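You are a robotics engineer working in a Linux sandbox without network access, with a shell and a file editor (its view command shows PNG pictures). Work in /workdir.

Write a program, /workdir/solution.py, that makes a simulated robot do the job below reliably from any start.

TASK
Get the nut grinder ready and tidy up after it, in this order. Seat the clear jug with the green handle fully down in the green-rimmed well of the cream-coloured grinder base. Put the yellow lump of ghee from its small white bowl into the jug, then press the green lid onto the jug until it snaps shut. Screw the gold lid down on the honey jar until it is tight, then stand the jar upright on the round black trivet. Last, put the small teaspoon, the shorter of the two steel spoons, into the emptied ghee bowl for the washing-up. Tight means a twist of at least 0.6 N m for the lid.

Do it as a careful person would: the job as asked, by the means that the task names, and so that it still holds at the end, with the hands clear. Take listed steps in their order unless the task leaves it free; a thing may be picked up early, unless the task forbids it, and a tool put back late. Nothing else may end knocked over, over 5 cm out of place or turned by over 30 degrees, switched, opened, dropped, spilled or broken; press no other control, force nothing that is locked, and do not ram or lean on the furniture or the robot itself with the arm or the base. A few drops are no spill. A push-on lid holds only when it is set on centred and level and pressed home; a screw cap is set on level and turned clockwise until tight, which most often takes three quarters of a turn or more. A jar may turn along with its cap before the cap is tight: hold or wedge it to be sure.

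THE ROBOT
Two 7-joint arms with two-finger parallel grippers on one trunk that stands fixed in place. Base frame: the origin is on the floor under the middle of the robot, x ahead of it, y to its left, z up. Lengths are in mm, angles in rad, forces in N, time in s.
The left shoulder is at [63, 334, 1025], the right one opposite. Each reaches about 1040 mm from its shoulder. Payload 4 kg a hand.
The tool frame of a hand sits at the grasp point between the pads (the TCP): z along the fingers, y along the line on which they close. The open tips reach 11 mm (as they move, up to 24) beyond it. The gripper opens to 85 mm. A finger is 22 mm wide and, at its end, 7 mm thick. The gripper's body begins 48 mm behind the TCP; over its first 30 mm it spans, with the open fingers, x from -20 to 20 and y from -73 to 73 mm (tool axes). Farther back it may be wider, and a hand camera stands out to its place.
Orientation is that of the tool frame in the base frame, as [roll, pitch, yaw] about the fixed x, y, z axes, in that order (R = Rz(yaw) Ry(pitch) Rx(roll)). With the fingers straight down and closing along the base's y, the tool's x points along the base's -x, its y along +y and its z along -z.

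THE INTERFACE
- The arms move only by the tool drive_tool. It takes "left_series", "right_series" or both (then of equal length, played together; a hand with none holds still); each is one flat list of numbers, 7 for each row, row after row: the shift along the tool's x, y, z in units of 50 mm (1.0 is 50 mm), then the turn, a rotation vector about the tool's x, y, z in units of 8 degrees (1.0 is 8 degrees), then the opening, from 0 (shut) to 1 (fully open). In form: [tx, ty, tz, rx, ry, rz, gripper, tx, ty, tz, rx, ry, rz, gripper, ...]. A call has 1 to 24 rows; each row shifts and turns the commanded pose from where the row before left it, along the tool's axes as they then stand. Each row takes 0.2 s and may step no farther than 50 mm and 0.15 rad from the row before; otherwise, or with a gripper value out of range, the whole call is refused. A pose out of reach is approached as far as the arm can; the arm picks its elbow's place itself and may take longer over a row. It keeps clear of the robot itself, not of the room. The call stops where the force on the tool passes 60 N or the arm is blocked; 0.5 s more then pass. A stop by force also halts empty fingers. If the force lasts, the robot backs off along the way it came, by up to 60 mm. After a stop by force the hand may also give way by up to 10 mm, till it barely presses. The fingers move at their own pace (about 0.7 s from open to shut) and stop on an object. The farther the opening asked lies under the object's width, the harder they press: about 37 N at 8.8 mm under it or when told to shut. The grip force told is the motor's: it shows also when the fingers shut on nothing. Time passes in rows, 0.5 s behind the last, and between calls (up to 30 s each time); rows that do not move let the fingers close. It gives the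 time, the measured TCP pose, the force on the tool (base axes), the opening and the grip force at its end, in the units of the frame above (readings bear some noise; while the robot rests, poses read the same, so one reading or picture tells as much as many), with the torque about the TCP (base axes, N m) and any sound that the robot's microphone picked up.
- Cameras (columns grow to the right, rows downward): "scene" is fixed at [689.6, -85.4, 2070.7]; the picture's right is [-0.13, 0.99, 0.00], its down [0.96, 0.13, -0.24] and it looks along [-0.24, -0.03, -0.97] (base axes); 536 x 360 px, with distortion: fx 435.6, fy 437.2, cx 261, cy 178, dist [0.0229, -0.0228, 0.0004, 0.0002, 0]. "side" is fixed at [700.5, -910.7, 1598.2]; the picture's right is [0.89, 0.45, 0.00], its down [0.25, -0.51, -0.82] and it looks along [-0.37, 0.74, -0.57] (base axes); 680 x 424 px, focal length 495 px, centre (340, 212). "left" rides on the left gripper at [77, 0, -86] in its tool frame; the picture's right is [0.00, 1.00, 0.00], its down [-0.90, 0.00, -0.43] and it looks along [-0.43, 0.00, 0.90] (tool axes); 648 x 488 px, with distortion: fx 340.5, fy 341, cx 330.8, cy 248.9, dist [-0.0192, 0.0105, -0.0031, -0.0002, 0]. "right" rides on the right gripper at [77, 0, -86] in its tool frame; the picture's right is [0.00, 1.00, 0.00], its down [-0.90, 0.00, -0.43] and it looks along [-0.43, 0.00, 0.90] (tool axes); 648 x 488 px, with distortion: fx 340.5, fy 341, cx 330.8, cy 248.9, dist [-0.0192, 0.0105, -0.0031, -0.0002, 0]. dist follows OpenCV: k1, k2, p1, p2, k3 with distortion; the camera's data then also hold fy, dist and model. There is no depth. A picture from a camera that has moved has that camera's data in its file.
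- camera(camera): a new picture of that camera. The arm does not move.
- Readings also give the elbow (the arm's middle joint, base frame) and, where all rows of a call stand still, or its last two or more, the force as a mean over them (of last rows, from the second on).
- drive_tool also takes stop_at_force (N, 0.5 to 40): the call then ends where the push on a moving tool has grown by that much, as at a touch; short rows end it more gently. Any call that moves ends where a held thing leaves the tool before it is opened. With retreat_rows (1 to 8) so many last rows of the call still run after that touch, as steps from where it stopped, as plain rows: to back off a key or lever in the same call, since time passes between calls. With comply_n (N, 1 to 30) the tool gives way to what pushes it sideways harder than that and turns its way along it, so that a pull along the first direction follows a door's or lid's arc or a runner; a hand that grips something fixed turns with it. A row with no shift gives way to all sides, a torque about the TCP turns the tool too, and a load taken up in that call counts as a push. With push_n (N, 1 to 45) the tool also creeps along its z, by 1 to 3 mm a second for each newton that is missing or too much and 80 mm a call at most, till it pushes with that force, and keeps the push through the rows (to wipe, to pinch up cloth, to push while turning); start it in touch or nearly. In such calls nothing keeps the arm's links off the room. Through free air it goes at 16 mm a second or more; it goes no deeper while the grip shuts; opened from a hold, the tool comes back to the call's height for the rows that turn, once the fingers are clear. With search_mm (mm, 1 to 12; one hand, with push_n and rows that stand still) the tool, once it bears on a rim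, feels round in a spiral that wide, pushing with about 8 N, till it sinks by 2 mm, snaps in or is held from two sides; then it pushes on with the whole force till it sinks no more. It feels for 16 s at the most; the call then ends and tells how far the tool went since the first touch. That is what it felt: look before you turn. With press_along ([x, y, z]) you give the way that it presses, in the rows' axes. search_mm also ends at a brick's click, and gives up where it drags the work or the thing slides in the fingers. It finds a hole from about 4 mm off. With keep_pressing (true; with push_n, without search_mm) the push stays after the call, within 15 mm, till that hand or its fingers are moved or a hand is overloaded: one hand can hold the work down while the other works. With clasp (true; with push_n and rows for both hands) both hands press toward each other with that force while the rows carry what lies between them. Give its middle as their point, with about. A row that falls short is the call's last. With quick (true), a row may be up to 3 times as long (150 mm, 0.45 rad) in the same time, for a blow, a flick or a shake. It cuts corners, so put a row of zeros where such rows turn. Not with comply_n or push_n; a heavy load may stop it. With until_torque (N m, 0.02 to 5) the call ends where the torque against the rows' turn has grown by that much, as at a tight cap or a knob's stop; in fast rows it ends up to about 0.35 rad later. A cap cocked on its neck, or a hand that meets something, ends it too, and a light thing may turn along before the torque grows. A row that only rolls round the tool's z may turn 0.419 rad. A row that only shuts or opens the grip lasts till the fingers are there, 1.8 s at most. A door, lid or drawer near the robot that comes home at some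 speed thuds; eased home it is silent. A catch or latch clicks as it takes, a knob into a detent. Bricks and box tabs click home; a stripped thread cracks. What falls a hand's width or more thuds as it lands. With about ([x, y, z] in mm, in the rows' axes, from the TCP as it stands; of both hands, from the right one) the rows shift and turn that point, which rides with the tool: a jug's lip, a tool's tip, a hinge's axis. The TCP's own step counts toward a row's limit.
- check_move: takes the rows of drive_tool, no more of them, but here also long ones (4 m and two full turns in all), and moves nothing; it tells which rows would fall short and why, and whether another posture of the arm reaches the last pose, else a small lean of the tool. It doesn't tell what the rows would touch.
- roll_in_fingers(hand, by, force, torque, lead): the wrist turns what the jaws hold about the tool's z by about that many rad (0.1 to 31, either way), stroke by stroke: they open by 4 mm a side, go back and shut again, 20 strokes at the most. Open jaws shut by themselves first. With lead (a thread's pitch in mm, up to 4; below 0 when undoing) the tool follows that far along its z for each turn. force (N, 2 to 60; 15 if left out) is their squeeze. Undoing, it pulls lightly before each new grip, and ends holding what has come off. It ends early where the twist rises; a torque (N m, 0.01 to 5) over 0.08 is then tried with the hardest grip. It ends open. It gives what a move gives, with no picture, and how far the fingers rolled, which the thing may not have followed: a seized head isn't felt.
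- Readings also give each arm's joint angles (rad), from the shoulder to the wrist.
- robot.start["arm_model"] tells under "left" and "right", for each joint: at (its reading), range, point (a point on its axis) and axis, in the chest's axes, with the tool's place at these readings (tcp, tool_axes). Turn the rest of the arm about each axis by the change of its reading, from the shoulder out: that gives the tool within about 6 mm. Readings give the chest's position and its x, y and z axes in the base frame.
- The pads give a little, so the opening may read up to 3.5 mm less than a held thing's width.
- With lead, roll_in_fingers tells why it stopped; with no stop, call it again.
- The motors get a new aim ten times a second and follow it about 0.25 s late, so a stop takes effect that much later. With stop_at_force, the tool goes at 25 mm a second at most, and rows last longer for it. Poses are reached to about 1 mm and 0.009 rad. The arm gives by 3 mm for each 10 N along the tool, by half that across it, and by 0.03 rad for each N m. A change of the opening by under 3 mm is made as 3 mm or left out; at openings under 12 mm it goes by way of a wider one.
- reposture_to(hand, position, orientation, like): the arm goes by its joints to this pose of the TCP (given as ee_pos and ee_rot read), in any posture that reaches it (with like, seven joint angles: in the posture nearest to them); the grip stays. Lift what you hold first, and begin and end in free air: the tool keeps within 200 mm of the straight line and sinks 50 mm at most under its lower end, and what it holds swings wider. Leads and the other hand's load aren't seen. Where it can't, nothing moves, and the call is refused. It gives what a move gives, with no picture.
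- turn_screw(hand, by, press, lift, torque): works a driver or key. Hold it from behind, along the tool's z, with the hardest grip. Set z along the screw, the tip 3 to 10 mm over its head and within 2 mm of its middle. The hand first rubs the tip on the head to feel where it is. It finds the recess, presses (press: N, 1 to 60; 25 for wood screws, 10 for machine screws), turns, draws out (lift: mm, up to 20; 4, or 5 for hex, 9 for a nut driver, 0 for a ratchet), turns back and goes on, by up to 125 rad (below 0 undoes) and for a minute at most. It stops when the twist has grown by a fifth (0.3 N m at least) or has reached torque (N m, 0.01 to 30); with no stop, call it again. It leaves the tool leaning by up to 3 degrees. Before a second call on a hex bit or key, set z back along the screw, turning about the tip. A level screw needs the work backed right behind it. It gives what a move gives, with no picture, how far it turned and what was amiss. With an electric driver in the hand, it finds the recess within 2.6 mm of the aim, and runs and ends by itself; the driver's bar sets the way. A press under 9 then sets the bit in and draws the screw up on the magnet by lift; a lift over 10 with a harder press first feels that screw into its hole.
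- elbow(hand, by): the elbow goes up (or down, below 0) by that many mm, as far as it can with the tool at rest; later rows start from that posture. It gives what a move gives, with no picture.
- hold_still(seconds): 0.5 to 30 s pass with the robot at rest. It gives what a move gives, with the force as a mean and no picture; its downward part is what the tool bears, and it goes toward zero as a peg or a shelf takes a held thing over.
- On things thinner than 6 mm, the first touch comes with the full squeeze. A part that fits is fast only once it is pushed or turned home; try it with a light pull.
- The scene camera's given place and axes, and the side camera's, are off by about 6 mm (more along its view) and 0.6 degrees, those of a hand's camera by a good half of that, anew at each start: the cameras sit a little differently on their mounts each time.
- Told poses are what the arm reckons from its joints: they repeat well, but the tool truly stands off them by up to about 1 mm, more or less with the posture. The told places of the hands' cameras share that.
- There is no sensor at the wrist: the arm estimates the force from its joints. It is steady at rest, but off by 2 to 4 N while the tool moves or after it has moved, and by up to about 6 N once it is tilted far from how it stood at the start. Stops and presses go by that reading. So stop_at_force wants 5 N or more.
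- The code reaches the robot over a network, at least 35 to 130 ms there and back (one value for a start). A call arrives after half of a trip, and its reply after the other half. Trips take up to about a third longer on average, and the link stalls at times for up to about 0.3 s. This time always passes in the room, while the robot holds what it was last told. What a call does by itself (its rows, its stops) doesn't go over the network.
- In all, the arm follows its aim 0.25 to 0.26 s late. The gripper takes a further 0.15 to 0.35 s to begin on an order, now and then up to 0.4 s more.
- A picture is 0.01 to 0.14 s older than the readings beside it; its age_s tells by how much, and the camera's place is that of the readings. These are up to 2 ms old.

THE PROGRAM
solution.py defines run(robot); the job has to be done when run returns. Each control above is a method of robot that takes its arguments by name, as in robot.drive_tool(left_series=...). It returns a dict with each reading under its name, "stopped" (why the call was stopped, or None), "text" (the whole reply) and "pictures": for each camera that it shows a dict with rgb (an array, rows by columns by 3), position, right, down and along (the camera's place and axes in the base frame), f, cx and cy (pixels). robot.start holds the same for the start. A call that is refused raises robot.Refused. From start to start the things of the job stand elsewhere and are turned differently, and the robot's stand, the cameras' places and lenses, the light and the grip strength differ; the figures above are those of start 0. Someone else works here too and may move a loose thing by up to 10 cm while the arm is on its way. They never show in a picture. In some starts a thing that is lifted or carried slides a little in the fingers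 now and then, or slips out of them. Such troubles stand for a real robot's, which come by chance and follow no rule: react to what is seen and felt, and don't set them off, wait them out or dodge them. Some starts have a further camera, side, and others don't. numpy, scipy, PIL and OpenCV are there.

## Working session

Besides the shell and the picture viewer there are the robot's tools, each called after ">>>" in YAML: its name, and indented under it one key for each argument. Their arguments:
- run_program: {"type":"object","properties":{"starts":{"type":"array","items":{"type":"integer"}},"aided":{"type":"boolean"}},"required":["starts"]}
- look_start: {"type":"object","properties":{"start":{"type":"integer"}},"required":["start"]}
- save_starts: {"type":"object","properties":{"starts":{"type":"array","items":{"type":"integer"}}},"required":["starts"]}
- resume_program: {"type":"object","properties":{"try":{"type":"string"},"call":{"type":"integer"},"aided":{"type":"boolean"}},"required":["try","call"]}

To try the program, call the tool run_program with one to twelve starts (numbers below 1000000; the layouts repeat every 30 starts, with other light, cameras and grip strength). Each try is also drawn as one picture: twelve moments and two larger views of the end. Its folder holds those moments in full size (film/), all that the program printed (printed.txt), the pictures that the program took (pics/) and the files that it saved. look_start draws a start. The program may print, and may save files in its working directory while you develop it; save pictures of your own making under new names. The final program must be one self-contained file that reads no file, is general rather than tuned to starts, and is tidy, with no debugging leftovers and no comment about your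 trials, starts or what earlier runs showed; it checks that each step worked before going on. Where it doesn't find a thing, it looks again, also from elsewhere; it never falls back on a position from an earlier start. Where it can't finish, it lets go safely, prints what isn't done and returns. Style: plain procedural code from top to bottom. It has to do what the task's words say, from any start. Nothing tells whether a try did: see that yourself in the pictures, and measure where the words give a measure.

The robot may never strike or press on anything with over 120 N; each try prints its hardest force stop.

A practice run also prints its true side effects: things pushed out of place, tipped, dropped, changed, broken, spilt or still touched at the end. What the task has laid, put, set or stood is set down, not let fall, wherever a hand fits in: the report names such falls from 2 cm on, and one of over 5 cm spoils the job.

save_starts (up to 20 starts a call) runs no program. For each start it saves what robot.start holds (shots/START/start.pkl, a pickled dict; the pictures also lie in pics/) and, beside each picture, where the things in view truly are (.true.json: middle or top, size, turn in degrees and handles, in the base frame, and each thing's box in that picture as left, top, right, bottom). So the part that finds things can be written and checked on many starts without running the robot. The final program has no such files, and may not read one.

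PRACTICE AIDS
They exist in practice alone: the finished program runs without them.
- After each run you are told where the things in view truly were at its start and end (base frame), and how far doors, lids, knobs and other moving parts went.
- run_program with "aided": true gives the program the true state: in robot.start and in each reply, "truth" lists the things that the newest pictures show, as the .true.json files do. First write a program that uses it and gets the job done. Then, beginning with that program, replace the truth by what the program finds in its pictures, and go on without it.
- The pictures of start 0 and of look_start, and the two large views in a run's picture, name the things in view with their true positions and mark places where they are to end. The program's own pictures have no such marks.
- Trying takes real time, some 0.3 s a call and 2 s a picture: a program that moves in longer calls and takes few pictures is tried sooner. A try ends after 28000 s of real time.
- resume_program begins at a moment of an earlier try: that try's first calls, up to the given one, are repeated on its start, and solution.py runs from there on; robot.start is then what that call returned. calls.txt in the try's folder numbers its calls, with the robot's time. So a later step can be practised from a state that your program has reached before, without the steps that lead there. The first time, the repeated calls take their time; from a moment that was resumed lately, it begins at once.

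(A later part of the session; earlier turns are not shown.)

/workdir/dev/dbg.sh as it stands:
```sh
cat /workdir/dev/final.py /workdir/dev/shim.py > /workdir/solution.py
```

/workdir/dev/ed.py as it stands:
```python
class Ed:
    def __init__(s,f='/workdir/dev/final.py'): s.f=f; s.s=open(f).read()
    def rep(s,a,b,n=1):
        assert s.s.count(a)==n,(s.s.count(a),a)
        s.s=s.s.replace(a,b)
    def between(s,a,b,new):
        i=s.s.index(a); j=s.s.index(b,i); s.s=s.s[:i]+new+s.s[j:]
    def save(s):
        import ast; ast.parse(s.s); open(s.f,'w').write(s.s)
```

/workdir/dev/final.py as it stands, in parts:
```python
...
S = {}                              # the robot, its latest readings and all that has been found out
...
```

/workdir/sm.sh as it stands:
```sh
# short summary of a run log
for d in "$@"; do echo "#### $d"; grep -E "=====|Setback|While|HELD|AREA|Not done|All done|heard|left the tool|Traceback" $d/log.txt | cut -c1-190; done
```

>>> run_program:
  starts: [105,109,110,111]
  aided: true

```text
start 105: the program ran to its end; ended at 686 s after 359 calls; force stops 0; side effects: none; picture: runs/030_start105/film.png
truly, at the start (base frame, mm): grinder jug middle [520.0, -328.0, 955.0], turned 90.0 degrees; grinder well top [430.0, -140.0, 973.0], turned 90.0 degrees; ghee lump middle [534.0, 335.0, 919.0]; honey jar middle [301.0, 163.0, 948.0], turned 33.0 degrees; trivet middle [359.0, 340.0, 909.0], turned 13.0 degrees; teaspoon middle [580.0, -180.0, 907.0], turned 90.0 degrees; ghee bowl middle [535.0, 335.0, 925.0], turned 90.0 degrees; nut grinder plug middle [337.0, -330.0, 978.0], turned 90.0 degrees; nut grinder middle [443.0, -140.0, 944.0], turned 90.0 degrees; lid middle [410.0, 160.0, 907.0], turned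 90.0 degrees; nut grinder cord middle [372.0, -278.0, 910.0]; pulse key middle [519.0, -140.0, 931.0], slid to -0.0 (shut 0.0, open 2.0); pumpkin seed bowl middle [540.0, 219.0, 925.0], turned 90.0 degrees; cashew bowl middle [596.0, 118.0, 925.0], turned 90.0 degrees; grinder beater middle [520.0, -348.0, 916.0], turned to 0.0 degrees (shut 0.0, open 360.0); date middle [624.0, 229.0, 947.0], turned 87.0 degrees
truly, at the end (base frame, mm): grinder jug middle [409.0, -133.0, 1029.0], turned 165.0 degrees; grinder well top [430.0, -140.0, 973.0], turned 90.0 degrees; ghee lump middle [437.0, -118.0, 1004.0]; honey jar middle [358.0, 339.0, 966.0], turned 32.0 degrees; trivet middle [359.0, 340.0, 909.0], turned 13.0 degrees; teaspoon middle [557.0, 374.0, 943.0], turned -118.0 degrees; ghee bowl middle [538.0, 336.0, 925.0], turned 98.0 degrees; lid middle [358.0, 339.0, 1011.0], turned 85.0 degrees; nut grinder plug middle [337.0, -330.0, 978.0], turned 90.0 degrees; side plate middle [430.0, -550.0, 910.0], turned 90.0 degrees; nut grinder cord middle [372.0, -278.0, 910.0]; grinder lid middle [430.0, -139.0, 1093.0], turned 88.0 degrees; wooden spatula middle [590.0, 545.0, 906.0], turned 178.0 degrees; cardamom bowl middle [636.0, 393.0, 925.0], turned 88.0 degrees; pumpkin seed bowl middle [540.0, 219.0, 925.0], turned 90.0 degrees; date middle [607.0, 263.0, 941.0], turned 90.0 degrees
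truly, parts that move: pulse key slides from 0 (shut) to 2 (open) mm: -0 at the start, -0 to -0 on the way, -0 at the end; grinder beater turns from 0 (shut) to 360 (open) degrees: 0 at the start, -0.5 to 1.1 on the way, 0.8 at the end; kitchen scale tare button slides from 0 (shut) to 2 (open) mm: -0 at the start, -0 to -0 on the way, -0 at the end

start 109: the program ran to its end; ended at 633 s after 339 calls; force stops 0; side effects: none; picture: runs/030_start109/film.png
truly, at the start (base frame, mm): grinder jug middle [570.0, -278.0, 955.0], turned 90.0 degrees; grinder well top [480.0, -90.0, 973.0], turned 90.0 degrees; ghee lump middle [584.0, 385.0, 919.0]; honey jar middle [385.0, 102.0, 948.0], turned 46.0 degrees; trivet middle [381.0, 515.0, 909.0], turned 169.0 degrees; teaspoon middle [630.0, -130.0, 907.0], turned 90.0 degrees; ghee bowl middle [585.0, 385.0, 925.0], turned 90.0 degrees; nut grinder plug middle [387.0, -280.0, 978.0], turned 90.0 degrees; nut grinder middle [493.0, -90.0, 944.0], turned 90.0 degrees; lid middle [460.0, 210.0, 907.0], turned 90.0 degrees; nut grinder cord middle [422.0, -228.0, 910.0]; pulse key middle [569.0, -90.0, 931.0], slid to -0.0 (shut 0.0, open 2.0); pumpkin seed bowl middle [590.0, 269.0, 925.0], turned 90.0 degrees; grinder beater middle [570.0, -298.0, 916.0], turned to 0.0 degrees (shut 0.0, open 360.0); grinder lid middle [620.0, 30.0, 918.0], turned 90.0 degrees; cashew bowl middle [646.0, 168.0, 925.0], turned 90.0 degrees
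truly, at the end (base frame, mm): grinder jug middle [460.0, -84.0, 1029.0], turned 166.0 degrees; grinder well top [480.0, -90.0, 973.0], turned 90.0 degrees; ghee lump middle [492.0, -58.0, 996.0]; honey jar middle [382.0, 513.0, 966.0], turned 59.0 degrees; trivet middle [381.0, 515.0, 909.0], turned 169.0 degrees; teaspoon middle [611.0, 422.0, 943.0], turned -126.0 degrees; ghee bowl middle [586.0, 386.0, 925.0], turned 92.0 degrees; lid middle [382.0, 513.0, 1011.0], turned 96.0 degrees; nut grinder plug middle [387.0, -280.0, 978.0], turned 90.0 degrees; side plate middle [480.0, -500.0, 910.0], turned 90.0 degrees; nut grinder cord middle [422.0, -228.0, 910.0]; grinder lid middle [481.0, -89.0, 1093.0], turned 86.0 degrees; pumpkin seed bowl middle [590.0, 269.0, 925.0], turned 90.0 degrees; wooden spatula middle [640.0, 595.0, 906.0], turned 178.0 degrees; date middle [657.0, 313.0, 941.0], turned 90.0 degrees; cardamom bowl middle [686.0, 442.0, 925.0], turned 90.0 degrees
truly, parts that move: pulse key slides from 0 (shut) to 2 (open) mm: -0 at the start, -0 to -0 on the way, -0 at the end; grinder beater turns from 0 (shut) to 360 (open) degrees: 0 at the start, -0.5 to 0.1 on the way, -0.5 at the end; kitchen scale tare button slides from 0 (shut) to 2 (open) mm: -0 at the start, -0 to -0 on the way, -0 at the end

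start 110: the program ran to its end; ended at 665 s after 345 calls; force stops 0; side effects: none; picture: runs/030_start110/film.png
truly, at the start (base frame, mm): grinder jug middle [500.0, -412.0, 955.0], turned 1.0 degrees; grinder well top [430.0, -190.0, 973.0], turned 90.0 degrees; ghee lump middle [534.0, 286.0, 919.0]; honey jar middle [441.0, -29.0, 948.0], turned 79.0 degrees; trivet middle [379.0, 347.0, 909.0], turned 179.0 degrees; teaspoon middle [580.0, -230.0, 907.0], turned 90.0 degrees; ghee bowl middle [535.0, 285.0, 925.0], turned 90.0 degrees; nut grinder middle [443.0, -190.0, 944.0], turned 90.0 degrees; nut grinder plug middle [337.0, -380.0, 978.0], turned 90.0 degrees; lid middle [410.0, 110.0, 907.0], turned 90.0 degrees; nut grinder cord middle [372.0, -328.0, 910.0]; pulse key middle [519.0, -190.0, 931.0], slid to -0.0 (shut 0.0, open 2.0); pumpkin seed bowl middle [540.0, 169.0, 925.0], turned 90.0 degrees; cashew bowl middle [596.0, 68.0, 925.0], turned 90.0 degrees; grinder lid middle [570.0, -70.0, 918.0], turned 90.0 degrees; date middle [624.0, 179.0, 947.0], turned 87.0 degrees
truly, at the end (base frame, mm): grinder jug middle [410.0, -183.0, 1029.0], turned 166.0 degrees; grinder well top [430.0, -190.0, 973.0], turned 90.0 degrees; ghee lump middle [452.0, -164.0, 1001.0]; honey jar middle [382.0, 347.0, 966.0], turned 76.0 degrees; trivet middle [379.0, 347.0, 909.0], turned 179.0 degrees; teaspoon middle [564.0, 322.0, 943.0], turned -130.0 degrees; ghee bowl middle [536.0, 288.0, 925.0], turned 88.0 degrees; lid middle [382.0, 347.0, 1011.0], turned 93.0 degrees; nut grinder plug middle [337.0, -380.0, 978.0], turned 90.0 degrees; grinder lid middle [431.0, -188.0, 1093.0], turned 84.0 degrees; nut grinder cord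 middle [372.0, -328.0, 910.0]; side plate middle [430.0, -600.0, 910.0], turned 90.0 degrees; wooden spatula middle [590.0, 495.0, 906.0], turned 178.0 degrees; nut grinder middle [443.0, -190.0, 944.0], turned 90.0 degrees; cardamom bowl middle [636.0, 342.0, 925.0], turned 90.0 degrees; pulse key middle [519.0, -190.0, 931.0], slid to -0.0 (shut 0.0, open 2.0)
truly, parts that move: pulse key slides from 0 (shut) to 2 (open) mm: -0 at the start, -0 to -0 on the way, -0 at the end; grinder beater turns from 0 (shut) to 360 (open) degrees: 0 at the start, -2.1 to 0 on the way, -2.1 at the end; kitchen scale tare button slides from 0 (shut) to 2 (open) mm: -0 at the start, -0 to -0 on the way, -0 at the end

start 111: the program ran to its end; ended at 640 s after 328 calls; force stops 0; side effects: none; picture: runs/030_start111/film.png
truly, at the start (base frame, mm): grinder jug middle [520.0, -278.0, 955.0], turned 90.0 degrees; grinder well top [430.0, -90.0, 973.0], turned 90.0 degrees; ghee lump middle [534.0, 385.0, 919.0]; honey jar middle [314.0, 265.0, 948.0], turned -26.0 degrees; trivet middle [328.0, 434.0, 909.0], turned -168.0 degrees; teaspoon middle [580.0, -130.0, 907.0], turned 90.0 degrees; ghee bowl middle [535.0, 385.0, 925.0], turned 90.0 degrees; nut grinder middle [443.0, -90.0, 944.0], turned 90.0 degrees; nut grinder plug middle [337.0, -280.0, 978.0], turned 90.0 degrees; pulse key middle [519.0, -90.0, 931.0], slid to -0.0 (shut 0.0, open 2.0); nut grinder cord middle [372.0, -228.0, 910.0]; lid middle [410.0, 210.0, 907.0], turned 90.0 degrees; pumpkin seed bowl middle [540.0, 269.0, 925.0], turned 90.0 degrees; grinder beater middle [520.0, -298.0, 916.0], turned to 0.0 degrees (shut 0.0, open 360.0); grinder lid middle [570.0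, 30.0, 918.0], turned 90.0 degrees; cashew bowl middle [596.0, 168.0, 925.0], turned 90.0 degrees
truly, at the end (base frame, mm): grinder jug middle [410.0, -84.0, 1029.0], turned 163.0 degrees; grinder well top [430.0, -90.0, 973.0], turned 90.0 degrees; ghee lump middle [430.0, -91.0, 1018.0]; honey jar middle [327.0, 433.0, 966.0], turned -33.0 degrees; trivet middle [328.0, 434.0, 909.0], turned -168.0 degrees; teaspoon middle [557.0, 417.0, 941.0], turned -120.0 degrees; ghee bowl middle [535.0, 385.0, 925.0], turned 90.0 degrees; lid middle [327.0, 433.0, 1011.0], turned 129.0 degrees; nut grinder plug middle [337.0, -280.0, 978.0], turned 90.0 degrees; side plate middle [430.0, -500.0, 910.0], turned 90.0 degrees; nut grinder cord middle [372.0, -228.0, 910.0]; pumpkin seed bowl middle [540.0, 269.0, 925.0], turned 90.0 degrees; grinder lid middle [431.0, -91.0, 1093.0], turned 87.0 degrees; date middle [607.0, 313.0, 941.0], turned 90.0 degrees; wooden spatula middle [590.0, 595.0, 906.0], turned 178.0 degrees; cardamom bowl middle [636.0, 442.0, 925.0], turned 90.0 degrees
truly, parts that move: pulse key slides from 0 (shut) to 2 (open) mm: -0 at the start, -0 to -0 on the way, -0 at the end; grinder beater turns from 0 (shut) to 360 (open) degrees: 0 at the start, 0 to 0.4 on the way, 0.4 at the end; kitchen scale tare button slides from 0 (shut) to 2 (open) mm: -0 at the start, -0 to -0 on the way, -0 at the end
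```

```bash
cd /workdir && sh sm.sh runs/030_*
```

```text
#### runs/030_start105
===== seat_jug
Setback while trying to seat the jug in the grinder's well: the jug is no longer where it was
===== seat_jug
  HELD jug slid [0.3 0.  2.9] turned [ 0.  -0.1 -0. ] err [ 0.2 -0.3  2.4] tilt 1
===== seat_jug
===== add_ghee
  AREA yellow 0
===== add_ghee
  AREA yellow 616
===== close_jug
  HELD green lid slid [ 0.  -2.2  2.2] turned [ 2.7 -1.4  0. ] err [-0.2  0.5 -0.9] tilt 4
234.1 r n1 [428.4, -139.2, 1111.5] F[-0.6, -0.7, 18.6] w33.2 f28.8 tw-0.05 J[0.5, 0.2, 0.0, 1.4, 0.0, 1.5, -0.0] ['heard: snap']
===== close_jug
===== close_jar
  HELD gold lid slid [ -1.3  -0.1 -13.1] turned [-0.7  2.8  0. ] err [0.2 1.  0.3] tilt 2
===== stand_jar
===== stand_jar
===== clear_spoon
  AREA streaked 0
613.3 r n7 [579.9, -173.9, 959.6] F[-0.6, -0.2, 1.3] w0.0 f23.5 tw-0.07 J[0.3, 0.6, 0.1, 1.3, -0.0, 1.3, -1.8] ['stopped in row 1 (right hand): the held thing left the tool; the commanded po
Setback while trying to put the teaspoon into the ghee bowl: stopped in row 1 (right hand): the held thing left the tool; the commanded pose is now the measured one
===== clear_spoon
  AREA streaked 0
===== clear_spoon
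  AREA streaked 788
All done.
#### runs/030_start109
===== seat_jug
  HELD jug slid [-1.  -0.5  2.7] turned [-0.   0.2 -0. ] err [-1.2 -0.5 -2.3] tilt 0
===== seat_jug
===== add_ghee
  AREA yellow 0
134.9 l n1 [586.1, 385.4, 932.5] F[0.6, 1.3, 2.4] w42.2 f0.1 tw-0.07 J[0.0, 0.6, 0.3, 1.4, -0.2, 1.2, 0.1] ['stopped in row 1 (left hand): the held thing left the tool; the commanded pose is
138.2 l n1 [586.0, 385.4, 932.8] F[0.6, 1.5, 2.8] w31.7 f6.8 tw-0.11 J[0.0, 0.6, 0.3, 1.4, -0.2, 1.2, 0.1] ['stopped in row 1 (left hand): the held thing left the tool; the commanded pose is
139.3 l n5 [586.4, 385.5, 965.0] F[0.5, -0.4, 0.9] w29.4 f0.0 tw-0.07 J[0.0, 0.6, 0.3, 1.3, -0.2, 1.2, 0.1] ['stopped in row 4 (left hand): the held thing left the tool; the commanded pose i
Setback while trying to put the ghee into the jug: stopped in row 4 (left hand): the held thing left the tool; the commanded pose is now the measured one
===== add_ghee
  AREA yellow 0
===== add_ghee
  AREA yellow 1726
===== close_jug
  HELD green lid slid [0.2 0.4 0.9] turned [-0.2  0.8 -0. ] err [-0.7  0.3 -1.1] tilt 1
257.4 r n1 [480.0, -89.0, 1110.6] F[-4.3, -1.6, 11.8] w32.3 f32.4 tw-0.02 J[0.5, 0.4, 0.0, 1.1, -0.0, 1.6, 0.0] ['heard: snap']
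===== close_jug
===== close_jar
  HELD gold lid slid [-0.2  0.7 -0.5] turned [-0.3  1.5  0. ] err [-0.3  0.4 -0.4] tilt 2
===== stand_jar
===== stand_jar
===== clear_spoon
  AREA streaked 0
===== clear_spoon
  AREA streaked 740
All done.
#### runs/030_start110
===== seat_jug
  HELD jug slid [-0.7 -1.  -0.1] turned [-0.  -0.7 -0. ] err [ 0.1  0.7 -0.3] tilt 0
===== seat_jug
===== add_ghee
  AREA yellow 0
===== add_ghee
  AREA yellow 1772
===== close_jug
  HELD green lid slid [ 1.1  0.4 -0.2] turned [-0.2 -0.5 -0. ] err [ 1.   0.7 -0.6] tilt 0
208.6 r n1 [430.6, -188.6, 1110.8] F[-2.7, -0.4, 18.1] w32.0 f34.8 tw-0.03 J[0.3, 0.2, -0.0, 1.4, 0.0, 1.5, 0.0] ['heard: snap']
===== close_jug
===== close_jar
  HELD gold lid slid [ 0.6  0.6 -4.2] turned [1.3 0.9 0. ] err [ 0.7 -0.8  1. ] tilt 0
===== stand_jar
467.4 l n5 [409.3, 43.9, 986.5] F[2.5, 1.3, 1.8] w59.5 f34.5 tw0.08 J[-0.2, 0.5, -0.2, 2.3, 1.6, -1.1, -0.3] ['stopped in row 5 (left hand): the held thing left the tool; the commanded pose 
Setback while trying to stand the jar on the trivet: stopped in row 5 (left hand): the held thing left the tool; the commanded pose is now the measured one
===== stand_jar
===== stand_jar
===== clear_spoon
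  AREA streaked 0
===== clear_spoon
  AREA streaked 611
All done.
#### runs/030_start111
===== seat_jug
  HELD jug slid [-0.9 -1.   0.7] turned [-0.  -0.3 -0. ] err [-1.1  0.9  0.1] tilt 0
===== seat_jug
===== add_ghee
  AREA yellow 0
===== add_ghee
  AREA yellow 1137
===== close_jug
  HELD green lid slid [-1.2 -0.7  0.8] turned [ 0.2 -1.  -0. ] err [ 1.   0.2 -1. ] tilt 0
205.1 r n1 [431.8, -90.2, 1110.4] F[-1.0, -1.2, 12.5] w32.3 f43.3 tw0.02 J[0.6, 0.3, 0.1, 1.3, -0.0, 1.5, 0.0] ['heard: snap']
===== close_jug
===== close_jar
  HELD gold lid slid [ 0.  -1.2  0.3] turned [0.7 0.8 0. ] err [0.2 0.  0.1] tilt 0
===== stand_jar
===== stand_jar
===== clear_spoon
  AREA streaked 0
Setback while trying to put the teaspoon into the ghee bowl: the teaspoon is no longer where it was
===== clear_spoon
  AREA streaked 0
===== clear_spoon
  AREA streaked 815
All done.
```

```bash
cd /workdir && f(){ sed 's/ J\[[^]]*\]//' | cut -c1-150; }; echo 109; sed -n '/===== add_ghee/,/===== close_jug/p' runs/030_start109/log.txt | f | sed -n 8,62p; echo 110; grep -B14 -A16 "Setback" runs/030_start110/log.txt | f; echo 105;  grep -B12 -A24 "Setback.*teaspoon" runs/030_start105/log.txt | f
```

```text
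109
  FIT survey #22 ghee [585.  382.6] foot 0 turn 0 score 1.14 err [ 1.  -2.4]
111.8 l n10 [542.4, 378.6, 1172.3] F[-0.1, 1.0, -1.3] w85.1 f0.0 tw-0.04 
  FIT look #23 ghee [586.4 385.7] foot 0 turn 0 score 1.14 err [2.4 0.7]
  FIT look #23 bowl [585.7 385.8] foot 0 turn 0 score 1.20 err [0.7 0.8]
114.2 l n3 [585.7, 385.8, 1164.3] F[0.6, 0.9, 1.1] w58.2 f0.1 tw-0.02 
122.0 l n9 [585.9, 385.5, 984.5] F[0.1, 0.2, 2.2] w58.2 f0.1 tw-0.08 
  FIT close #24 ghee [589.  384.5] foot 0 turn 0 score 1.15 err [ 5.  -0.5]
125.2 l n11 [585.7, 385.3, 935.7] F[0.3, 1.7, 2.7] w57.9 f0.1 tw-0.04 ['stopped in row 11 (left hand): the force on the tool changed by as much as was
125.9 l n1 [585.6, 385.0, 936.8] F[0.7, 1.5, 2.0] w58.2 f0.0 tw-0.04 
  FIT close #25 ghee [590.9 387.2] foot 0 turn 0 score 1.08 err [6.9 2.2]
127.3 l n1 [585.6, 384.9, 937.0] F[0.6, 1.3, 2.2] w54.4 f0.4 tw-0.05 
128.1 l n1 [585.7, 385.4, 935.3] F[1.2, 1.0, 2.9] w54.4 f0.4 tw-0.05 
129.3 l n1 [585.7, 385.4, 934.8] F[1.5, 1.1, 3.5] w51.2 f3.0 tw-0.05 
130.0 l n1 [586.5, 385.7, 934.0] F[0.5, 0.4, 4.6] w51.2 f2.2 tw-0.04 
131.2 l n1 [586.5, 385.7, 933.7] F[0.7, 1.0, 4.1] w48.3 f4.1 tw-0.04 
133.1 l n1 [586.4, 385.7, 933.1] F[0.6, 0.8, 3.9] w44.8 f1.4 tw-0.05 
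134.9 l n1 [586.1, 385.4, 932.5] F[0.6, 1.3, 2.4] w42.2 f0.1 tw-0.07 ['stopped in row 1 (left hand): the held thing left the tool; the commanded pose 
135.8 l n1 [586.1, 385.5, 932.8] F[0.5, 1.5, 2.7] w38.7 f1.4 tw-0.07 
137.6 l n1 [586.0, 385.3, 932.1] F[0.3, 1.4, 3.3] w44.5 f0.0 tw-0.11 
138.2 l n1 [586.0, 385.4, 932.8] F[0.6, 1.5, 2.8] w31.7 f6.8 tw-0.11 ['stopped in row 1 (left hand): the held thing left the tool; the commanded pose 
139.3 l n5 [586.4, 385.5, 965.0] F[0.5, -0.4, 0.9] w29.4 f0.0 tw-0.07 ['stopped in row 4 (left hand): the held thing left the tool; the commanded pose
140.6 l n1 [586.4, 385.5, 964.9] F[0.0, 0.0, 1.3] w26.2 f0.1 tw-0.06 
Setback while trying to put the ghee into the jug: stopped in row 4 (left hand): the held thing left the tool; the commanded pose is now the measured 
142.0 l n4 [586.1, 385.3, 1024.7] F[-2.4, 2.0, 0.0] w26.2 f0.0 tw-0.07 
143.4 l n4 [585.6, 385.1, 1164.9] F[0.0, 1.3, -0.4] w26.2 f0.2 tw0.01 
145.3 l n6 [349.6, 459.5, 1200.0] F[0.8, 1.5, 0.8] w26.2 f0.1 tw-0.07 
===== add_ghee
149.1 l n12 [452.2, -57.0, 1172.8] F[0.7, 0.3, -0.4] w85.1 f0.1 tw-0.11 
  FIT look #26 jug [481.1 -88.2] foot 74 turn 167 score 1.29 err [0.1 1. ]
151.1 l n2 [401.8, -10.1, 1172.7] F[-0.5, 0.5, 0.3] w85.1 f0.1 tw-0.03 
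  FIT survey #27 jug [481.  -88.1] foot 74 turn 166 score 1.22 err [0.  1.1]
  AREA yellow 0
154.1 l n10 [544.9, 381.6, 1172.5] F[-1.1, -0.9, 1.1] w85.1 f0.0 tw-0.09 
  FIT look #28 ghee [586.4 386.3] foot 0 turn 0 score 0.94 err [2.4 0.3]
  FIT look #28 bowl [585.4 385.8] foot 0 turn 0 score 1.28 err [0.4 0.8]
156.4 l n3 [587.1, 385.7, 1165.1] F[-0.4, 1.0, 1.9] w57.9 f0.0 tw0.01 
164.1 l n10 [586.7, 386.2, 984.5] F[-0.3, -0.4, 2.5] w57.9 f0.0 tw-0.02 
  FIT close #29 ghee [585.5 385.9] foot 0 turn 0 score 0.94 err [ 1.5 -0.1]
167.3 l n11 [587.3, 385.3, 936.1] F[-0.5, 1.1, 2.1] w57.6 f0.1 tw-0.04 ['stopped in row 11 (left hand): the force on the tool changed by as much as wa
168.8 l n1 [586.9, 386.3, 937.1] F[0.3, 0.1, 1.2] w57.9 f0.2 tw0.00 
  FIT close #30 ghee [584.8 385.8] foot 0 turn 0 score 0.87 err [ 0.8 -0.2]
170.3 l n1 [586.9, 386.3, 937.1] F[0.2, 0.7, 1.0] w55.0 f0.0 tw0.00 
171.0 l n1 [587.4, 386.2, 935.2] F[-0.1, 0.4, 1.8] w55.0 f0.1 tw-0.01 
172.2 l n1 [586.8, 386.7, 934.7] F[0.2, 0.6, 0.7] w49.3 f0.1 tw-0.04 
173.4 l n1 [587.0, 386.2, 933.6] F[0.2, 0.0, 3.6] w51.8 f0.1 tw-0.03 
175.9 l n1 [587.0, 386.9, 933.4] F[-0.2, -0.9, 2.2] w48.6 f0.0 tw-0.03 
177.5 l n1 [586.9, 387.0, 933.0] F[0.5, 0.1, 0.9] w44.5 f0.1 tw-0.00 
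178.8 l n1 [586.9, 387.0, 932.9] F[0.3, 0.3, 0.6] w41.6 f0.1 tw-0.02 
180.0 l n1 [586.9, 387.0, 933.0] F[0.3, 0.3, 0.6] w38.4 f0.0 tw-0.02 
181.3 l n1 [586.9, 387.1, 933.0] F[0.3, 0.3, 0.7] w34.6 f0.1 tw-0.01 
182.6 l n1 [586.9, 387.1, 933.0] F[0.4, 0.3, 0.6] w31.7 f0.0 tw-0.01 
183.8 l n1 [586.9, 387.1, 933.2] F[0.4, 0.2, 1.0] w28.2 f6.5 tw-0.02 
185.4 l n5 [586.9, 387.2, 978.0] F[-0.4, 1.4, -1.5] w28.2 f5.9 tw0.07 
187.4 l n7 [586.2, 386.2, 1139.0] F[-2.1, 0.6, -0.8] w28.2 f6.7 tw-0.02 
191.9 l n20 [482.7, -89.6, 1137.6] F[0.0, 1.7, 0.0] w28.2 f5.4 tw-0.11 
110
443.6 r n2 [331.4, -38.6, 1172.5] F[-0.4, 1.5, -0.1] w84.8 f0.0 tw-0.12 
  FIT survey #57 gold lid [409.1  42.9] foot 87 turn 0 score 1.48 err [-0.9 -0.1]
448.8 l n21 [397.9, 117.6, 1064.7] F[2.1, 1.2, -1.4] w85.1 f0.0 tw0.00 
  FIT close #58 gold lid [409.3  42.9] foot 87 turn 0 score 1.50 err [-0.7 -0.1]
453.3 l n19 [397.7, 118.0, 973.8] F[0.8, 1.1, -1.6] w85.1 f0.1 tw-0.09 
  FIT close #59 gold lid [409.3  42.9] foot 87 turn 0 score 1.51 err [-0.7 -0.1]
455.8 l n9 [404.0, 80.4, 960.3] F[2.0, 0.0, 0.0] w85.1 f0.1 tw0.01 
  FIT close #60 gold lid [409.3  42.7] foot 87 turn 0 score 1.51 err [-0.7 -0.3]
458.3 l n9 [408.6, 43.9, 946.5] F[1.2, -0.5, -2.2] w85.1 f0.0 tw-0.03 
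  FIT close #61 gold lid [409.3  42.8] foot 87 turn 0 score 1.51 err [-0.7 -0.2]
460.1 l n1 [409.0, 44.3, 946.7] F[0.5, 0.0, -1.2] w69.1 f34.7 tw-0.07 
463.0 r n12 [349.6, -459.8, 1199.3] F[0.2, -0.5, 1.1] w84.8 f0.1 tw-0.04 
  POSTURE right [-0.264, 0.019, 0.164, 1.347, 0.0, 1.775, 0.005]
467.4 l n5 [409.3, 43.9, 986.5] F[2.5, 1.3, 1.8] w59.5 f34.5 tw0.08 ['stopped in row 5 (left hand): the held thing left the tool; the commanded pose i
Setback while trying to stand the jar on the trivet: stopped in row 5 (left hand): the held thing left the tool; the commanded pose is now the measure
468.5 l n1 [409.4, 44.0, 986.5] F[1.7, 0.5, -0.4] w59.5 f33.5 tw0.04 ['stopped in row 1 (left hand): the force on the tool changed by as much as was a
469.6 l n1 [409.3, 44.0, 986.6] F[0.9, 0.6, -1.8] w85.1 f0.1 tw0.01 
470.9 l n4 [400.5, 99.9, 1007.3] F[0.9, -0.9, -1.5] w85.1 f0.0 tw-0.03 
472.4 l n4 [400.3, 99.7, 1164.4] F[-0.2, 0.7, -1.5] w85.1 f0.0 tw-0.13 
475.6 l n13 [350.3, 461.2, 1198.2] F[1.4, 0.0, -1.0] w85.1 f0.0 tw-0.14 
480.2 l n18 [612.4, 587.3, 1196.8] F[1.4, 1.5, -1.1] w85.1 f0.1 tw-0.05 
  POSTURE left [-0.365, 0.019, 0.063, 1.347, -0.003, 1.772, 0.009]
===== stand_jar
490.8 l n11 [375.8, 69.9, 1173.0] F[0.7, 1.6, -0.4] w85.1 f0.1 tw-0.01 
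  FIT look #62 gold lid [411.3  44.2] foot 87 turn 0 score 1.46 err [1.3 0.2]
492.1 l n2 [322.3, 114.6, 1172.6] F[0.6, 0.2, -1.4] w85.1 f0.1 tw-0.02 
  FIT survey #63 gold lid [411.4  44.6] foot 87 turn 0 score 1.36 err [1.4 0.6]
494.9 l n8 [323.2, 345.0, 1180.8] F[0.9, -0.8, -2.1] w85.1 f0.0 tw-0.08 
  FIT look #64 trivet [381.1 348.3] foot 0 turn 0 score 1.10 err [2.1 1.3]
496.8 l n5 [349.7, 460.2, 1200.5] F[1.4, -0.3, -1.0] w85.1 f0.1 tw-0.01 
500.5 r n12 [381.9, 11.7, 1172.9] F[-1.1, 1.2, 1.1] w84.8 f0.0 tw-0.04 
105
  FIT survey #70 teaspoon [ 579.2 -178.5] foot 0 turn 90 score 1.11 err [-0.8  1.5]
588.8 l n6 [351.0, 459.3, 1199.6] F[-0.4, -0.3, 1.2] w85.2 f0.1 tw-0.07 
591.1 r n8 [538.6, -189.1, 1172.9] F[0.0, 1.4, 0.6] w85.2 f0.1 tw-0.12 
  FIT look #71 teaspoon [ 579.5 -178.8] foot 0 turn 90 score 1.34 err [-0.5  1.2]
597.9 r n16 [579.4, -174.2, 1165.6] F[1.0, 0.7, 0.3] w27.5 f0.0 tw-0.04 
605.9 r n10 [579.8, -173.5, 981.2] F[-0.8, 0.6, 1.0] w27.5 f0.0 tw-0.05 
  FIT close #72 teaspoon [ 580.1 -178.3] foot 0 turn 90 score 1.33 err [0.1 1.7]
609.4 r n12 [579.6, -173.8, 925.5] F[0.8, -0.8, 1.4] w27.5 f0.0 tw-0.06 
  FIT close #73 teaspoon [ 580.4 -178.3] foot 0 turn 90 score 1.10 err [0.4 1.7]
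611.4 r n1 [579.7, -173.8, 926.0] F[0.8, -0.7, 1.4] w6.0 f26.8 tw-0.06 
612.6 r n3 [579.6, -174.0, 956.0] F[-1.1, -0.4, 1.3] w0.0 f23.2 tw-0.09 
613.3 r n7 [579.9, -173.9, 959.6] F[-0.6, -0.2, 1.3] w0.0 f23.5 tw-0.07 ['stopped in row 1 (right hand): the held thing left the tool; the commanded p
Setback while trying to put the teaspoon into the ghee bowl: stopped in row 1 (right hand): the held thing left the tool; the commanded pose is now th
614.5 r n1 [579.7, -174.0, 959.6] F[-0.5, -0.1, 0.9] w12.0 f0.2 tw-0.05 
615.9 r n3 [579.4, -174.0, 1019.3] F[-0.3, 0.6, 1.0] w12.0 f0.1 tw-0.03 
617.3 r n4 [580.3, -173.4, 1165.2] F[-0.4, 1.0, -0.9] w12.0 f0.0 tw-0.01 
620.0 r n9 [349.9, -460.3, 1200.0] F[0.3, -0.8, 0.5] w12.0 f0.0 tw-0.01 
===== clear_spoon
622.5 l n6 [491.2, 335.3, 1173.1] F[-0.8, 2.4, 0.7] w85.2 f0.1 tw0.03 
  FIT look #74 bowl [534.6 335.4] foot 0 turn 0 score 1.89 err [-0.4  0.4]
  AREA streaked 0
625.0 l n6 [349.5, 461.1, 1200.3] F[-0.2, 0.1, 0.9] w85.2 f0.0 tw-0.05 
628.0 r n8 [537.8, -192.4, 1173.3] F[-0.5, 0.5, 0.6] w85.2 f0.0 tw-0.03 
  FIT look #75 teaspoon [ 579.4 -179.4] foot 0 turn 89 score 1.28 err [-0.6  1.6]
635.5 r n16 [580.1, -174.1, 1165.5] F[-1.5, 1.5, 0.9] w28.5 f0.0 tw0.01 
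643.6 r n10 [579.9, -174.3, 980.5] F[0.3, 0.6, 1.1] w28.5 f0.0 tw0.03 
  FIT close #76 teaspoon [ 580.1 -178.7] foot 0 turn 89 score 1.31 err [0.1 2.3]
647.1 r n12 [579.7, -174.5, 925.1] F[0.0, 0.4, 0.7] w28.5 f0.2 tw0.04 
  FIT close #77 teaspoon [ 580.  -178.7] foot 0 turn 90 score 1.13 err [0.  2.3]
648.9 r n1 [579.8, -174.5, 925.6] F[-0.1, 0.1, 0.9] w6.0 f27.3 tw0.03 
650.3 r n3 [579.4, -174.6, 955.7] F[0.0, 0.3, 0.4] w6.0 f27.3 tw-0.04 
652.3 r n7 [579.1, -174.3, 1164.9] F[0.0, -0.4, -0.2] w6.0 f27.8 tw-0.04 
657.6 r n23 [504.3, 293.1, 1165.0] F[0.4, -0.4, 0.8] w6.0 f27.5 tw0.04 
660.0 r n9 [549.9, 358.3, 1027.0] F[-0.6, 0.8, 0.8] w6.0 f27.1 tw-0.09 
664.4 l n15 [433.2, 511.1, 1165.5] F[-2.8, 1.1, 0.3] w85.2 f0.0 tw-0.14 
  FIT close #78 bowl [534.5 335.9] foot 0 turn 0 score 1.48 err [-0.5  0.9]
665.5 r n1 [551.0, 357.5, 1025.6] F[0.2, -0.2, 0.6] w6.0 f27.4 tw-0.16 
```

```bash
cd /workdir/dev && python3 - <<'E'
from ed import Ed
e=Ed()
e.rep('np.arange(opening - 3.5, 20, -3.3)','np.arange(opening - 3.5, 14, -3.3)')
e.rep('max(S["opening"]["left"] - 4, 15)','max(S["opening"]["left"] - 4, 12)')
e.save()
E
sh dbg.sh
```

```text
(no output)
```

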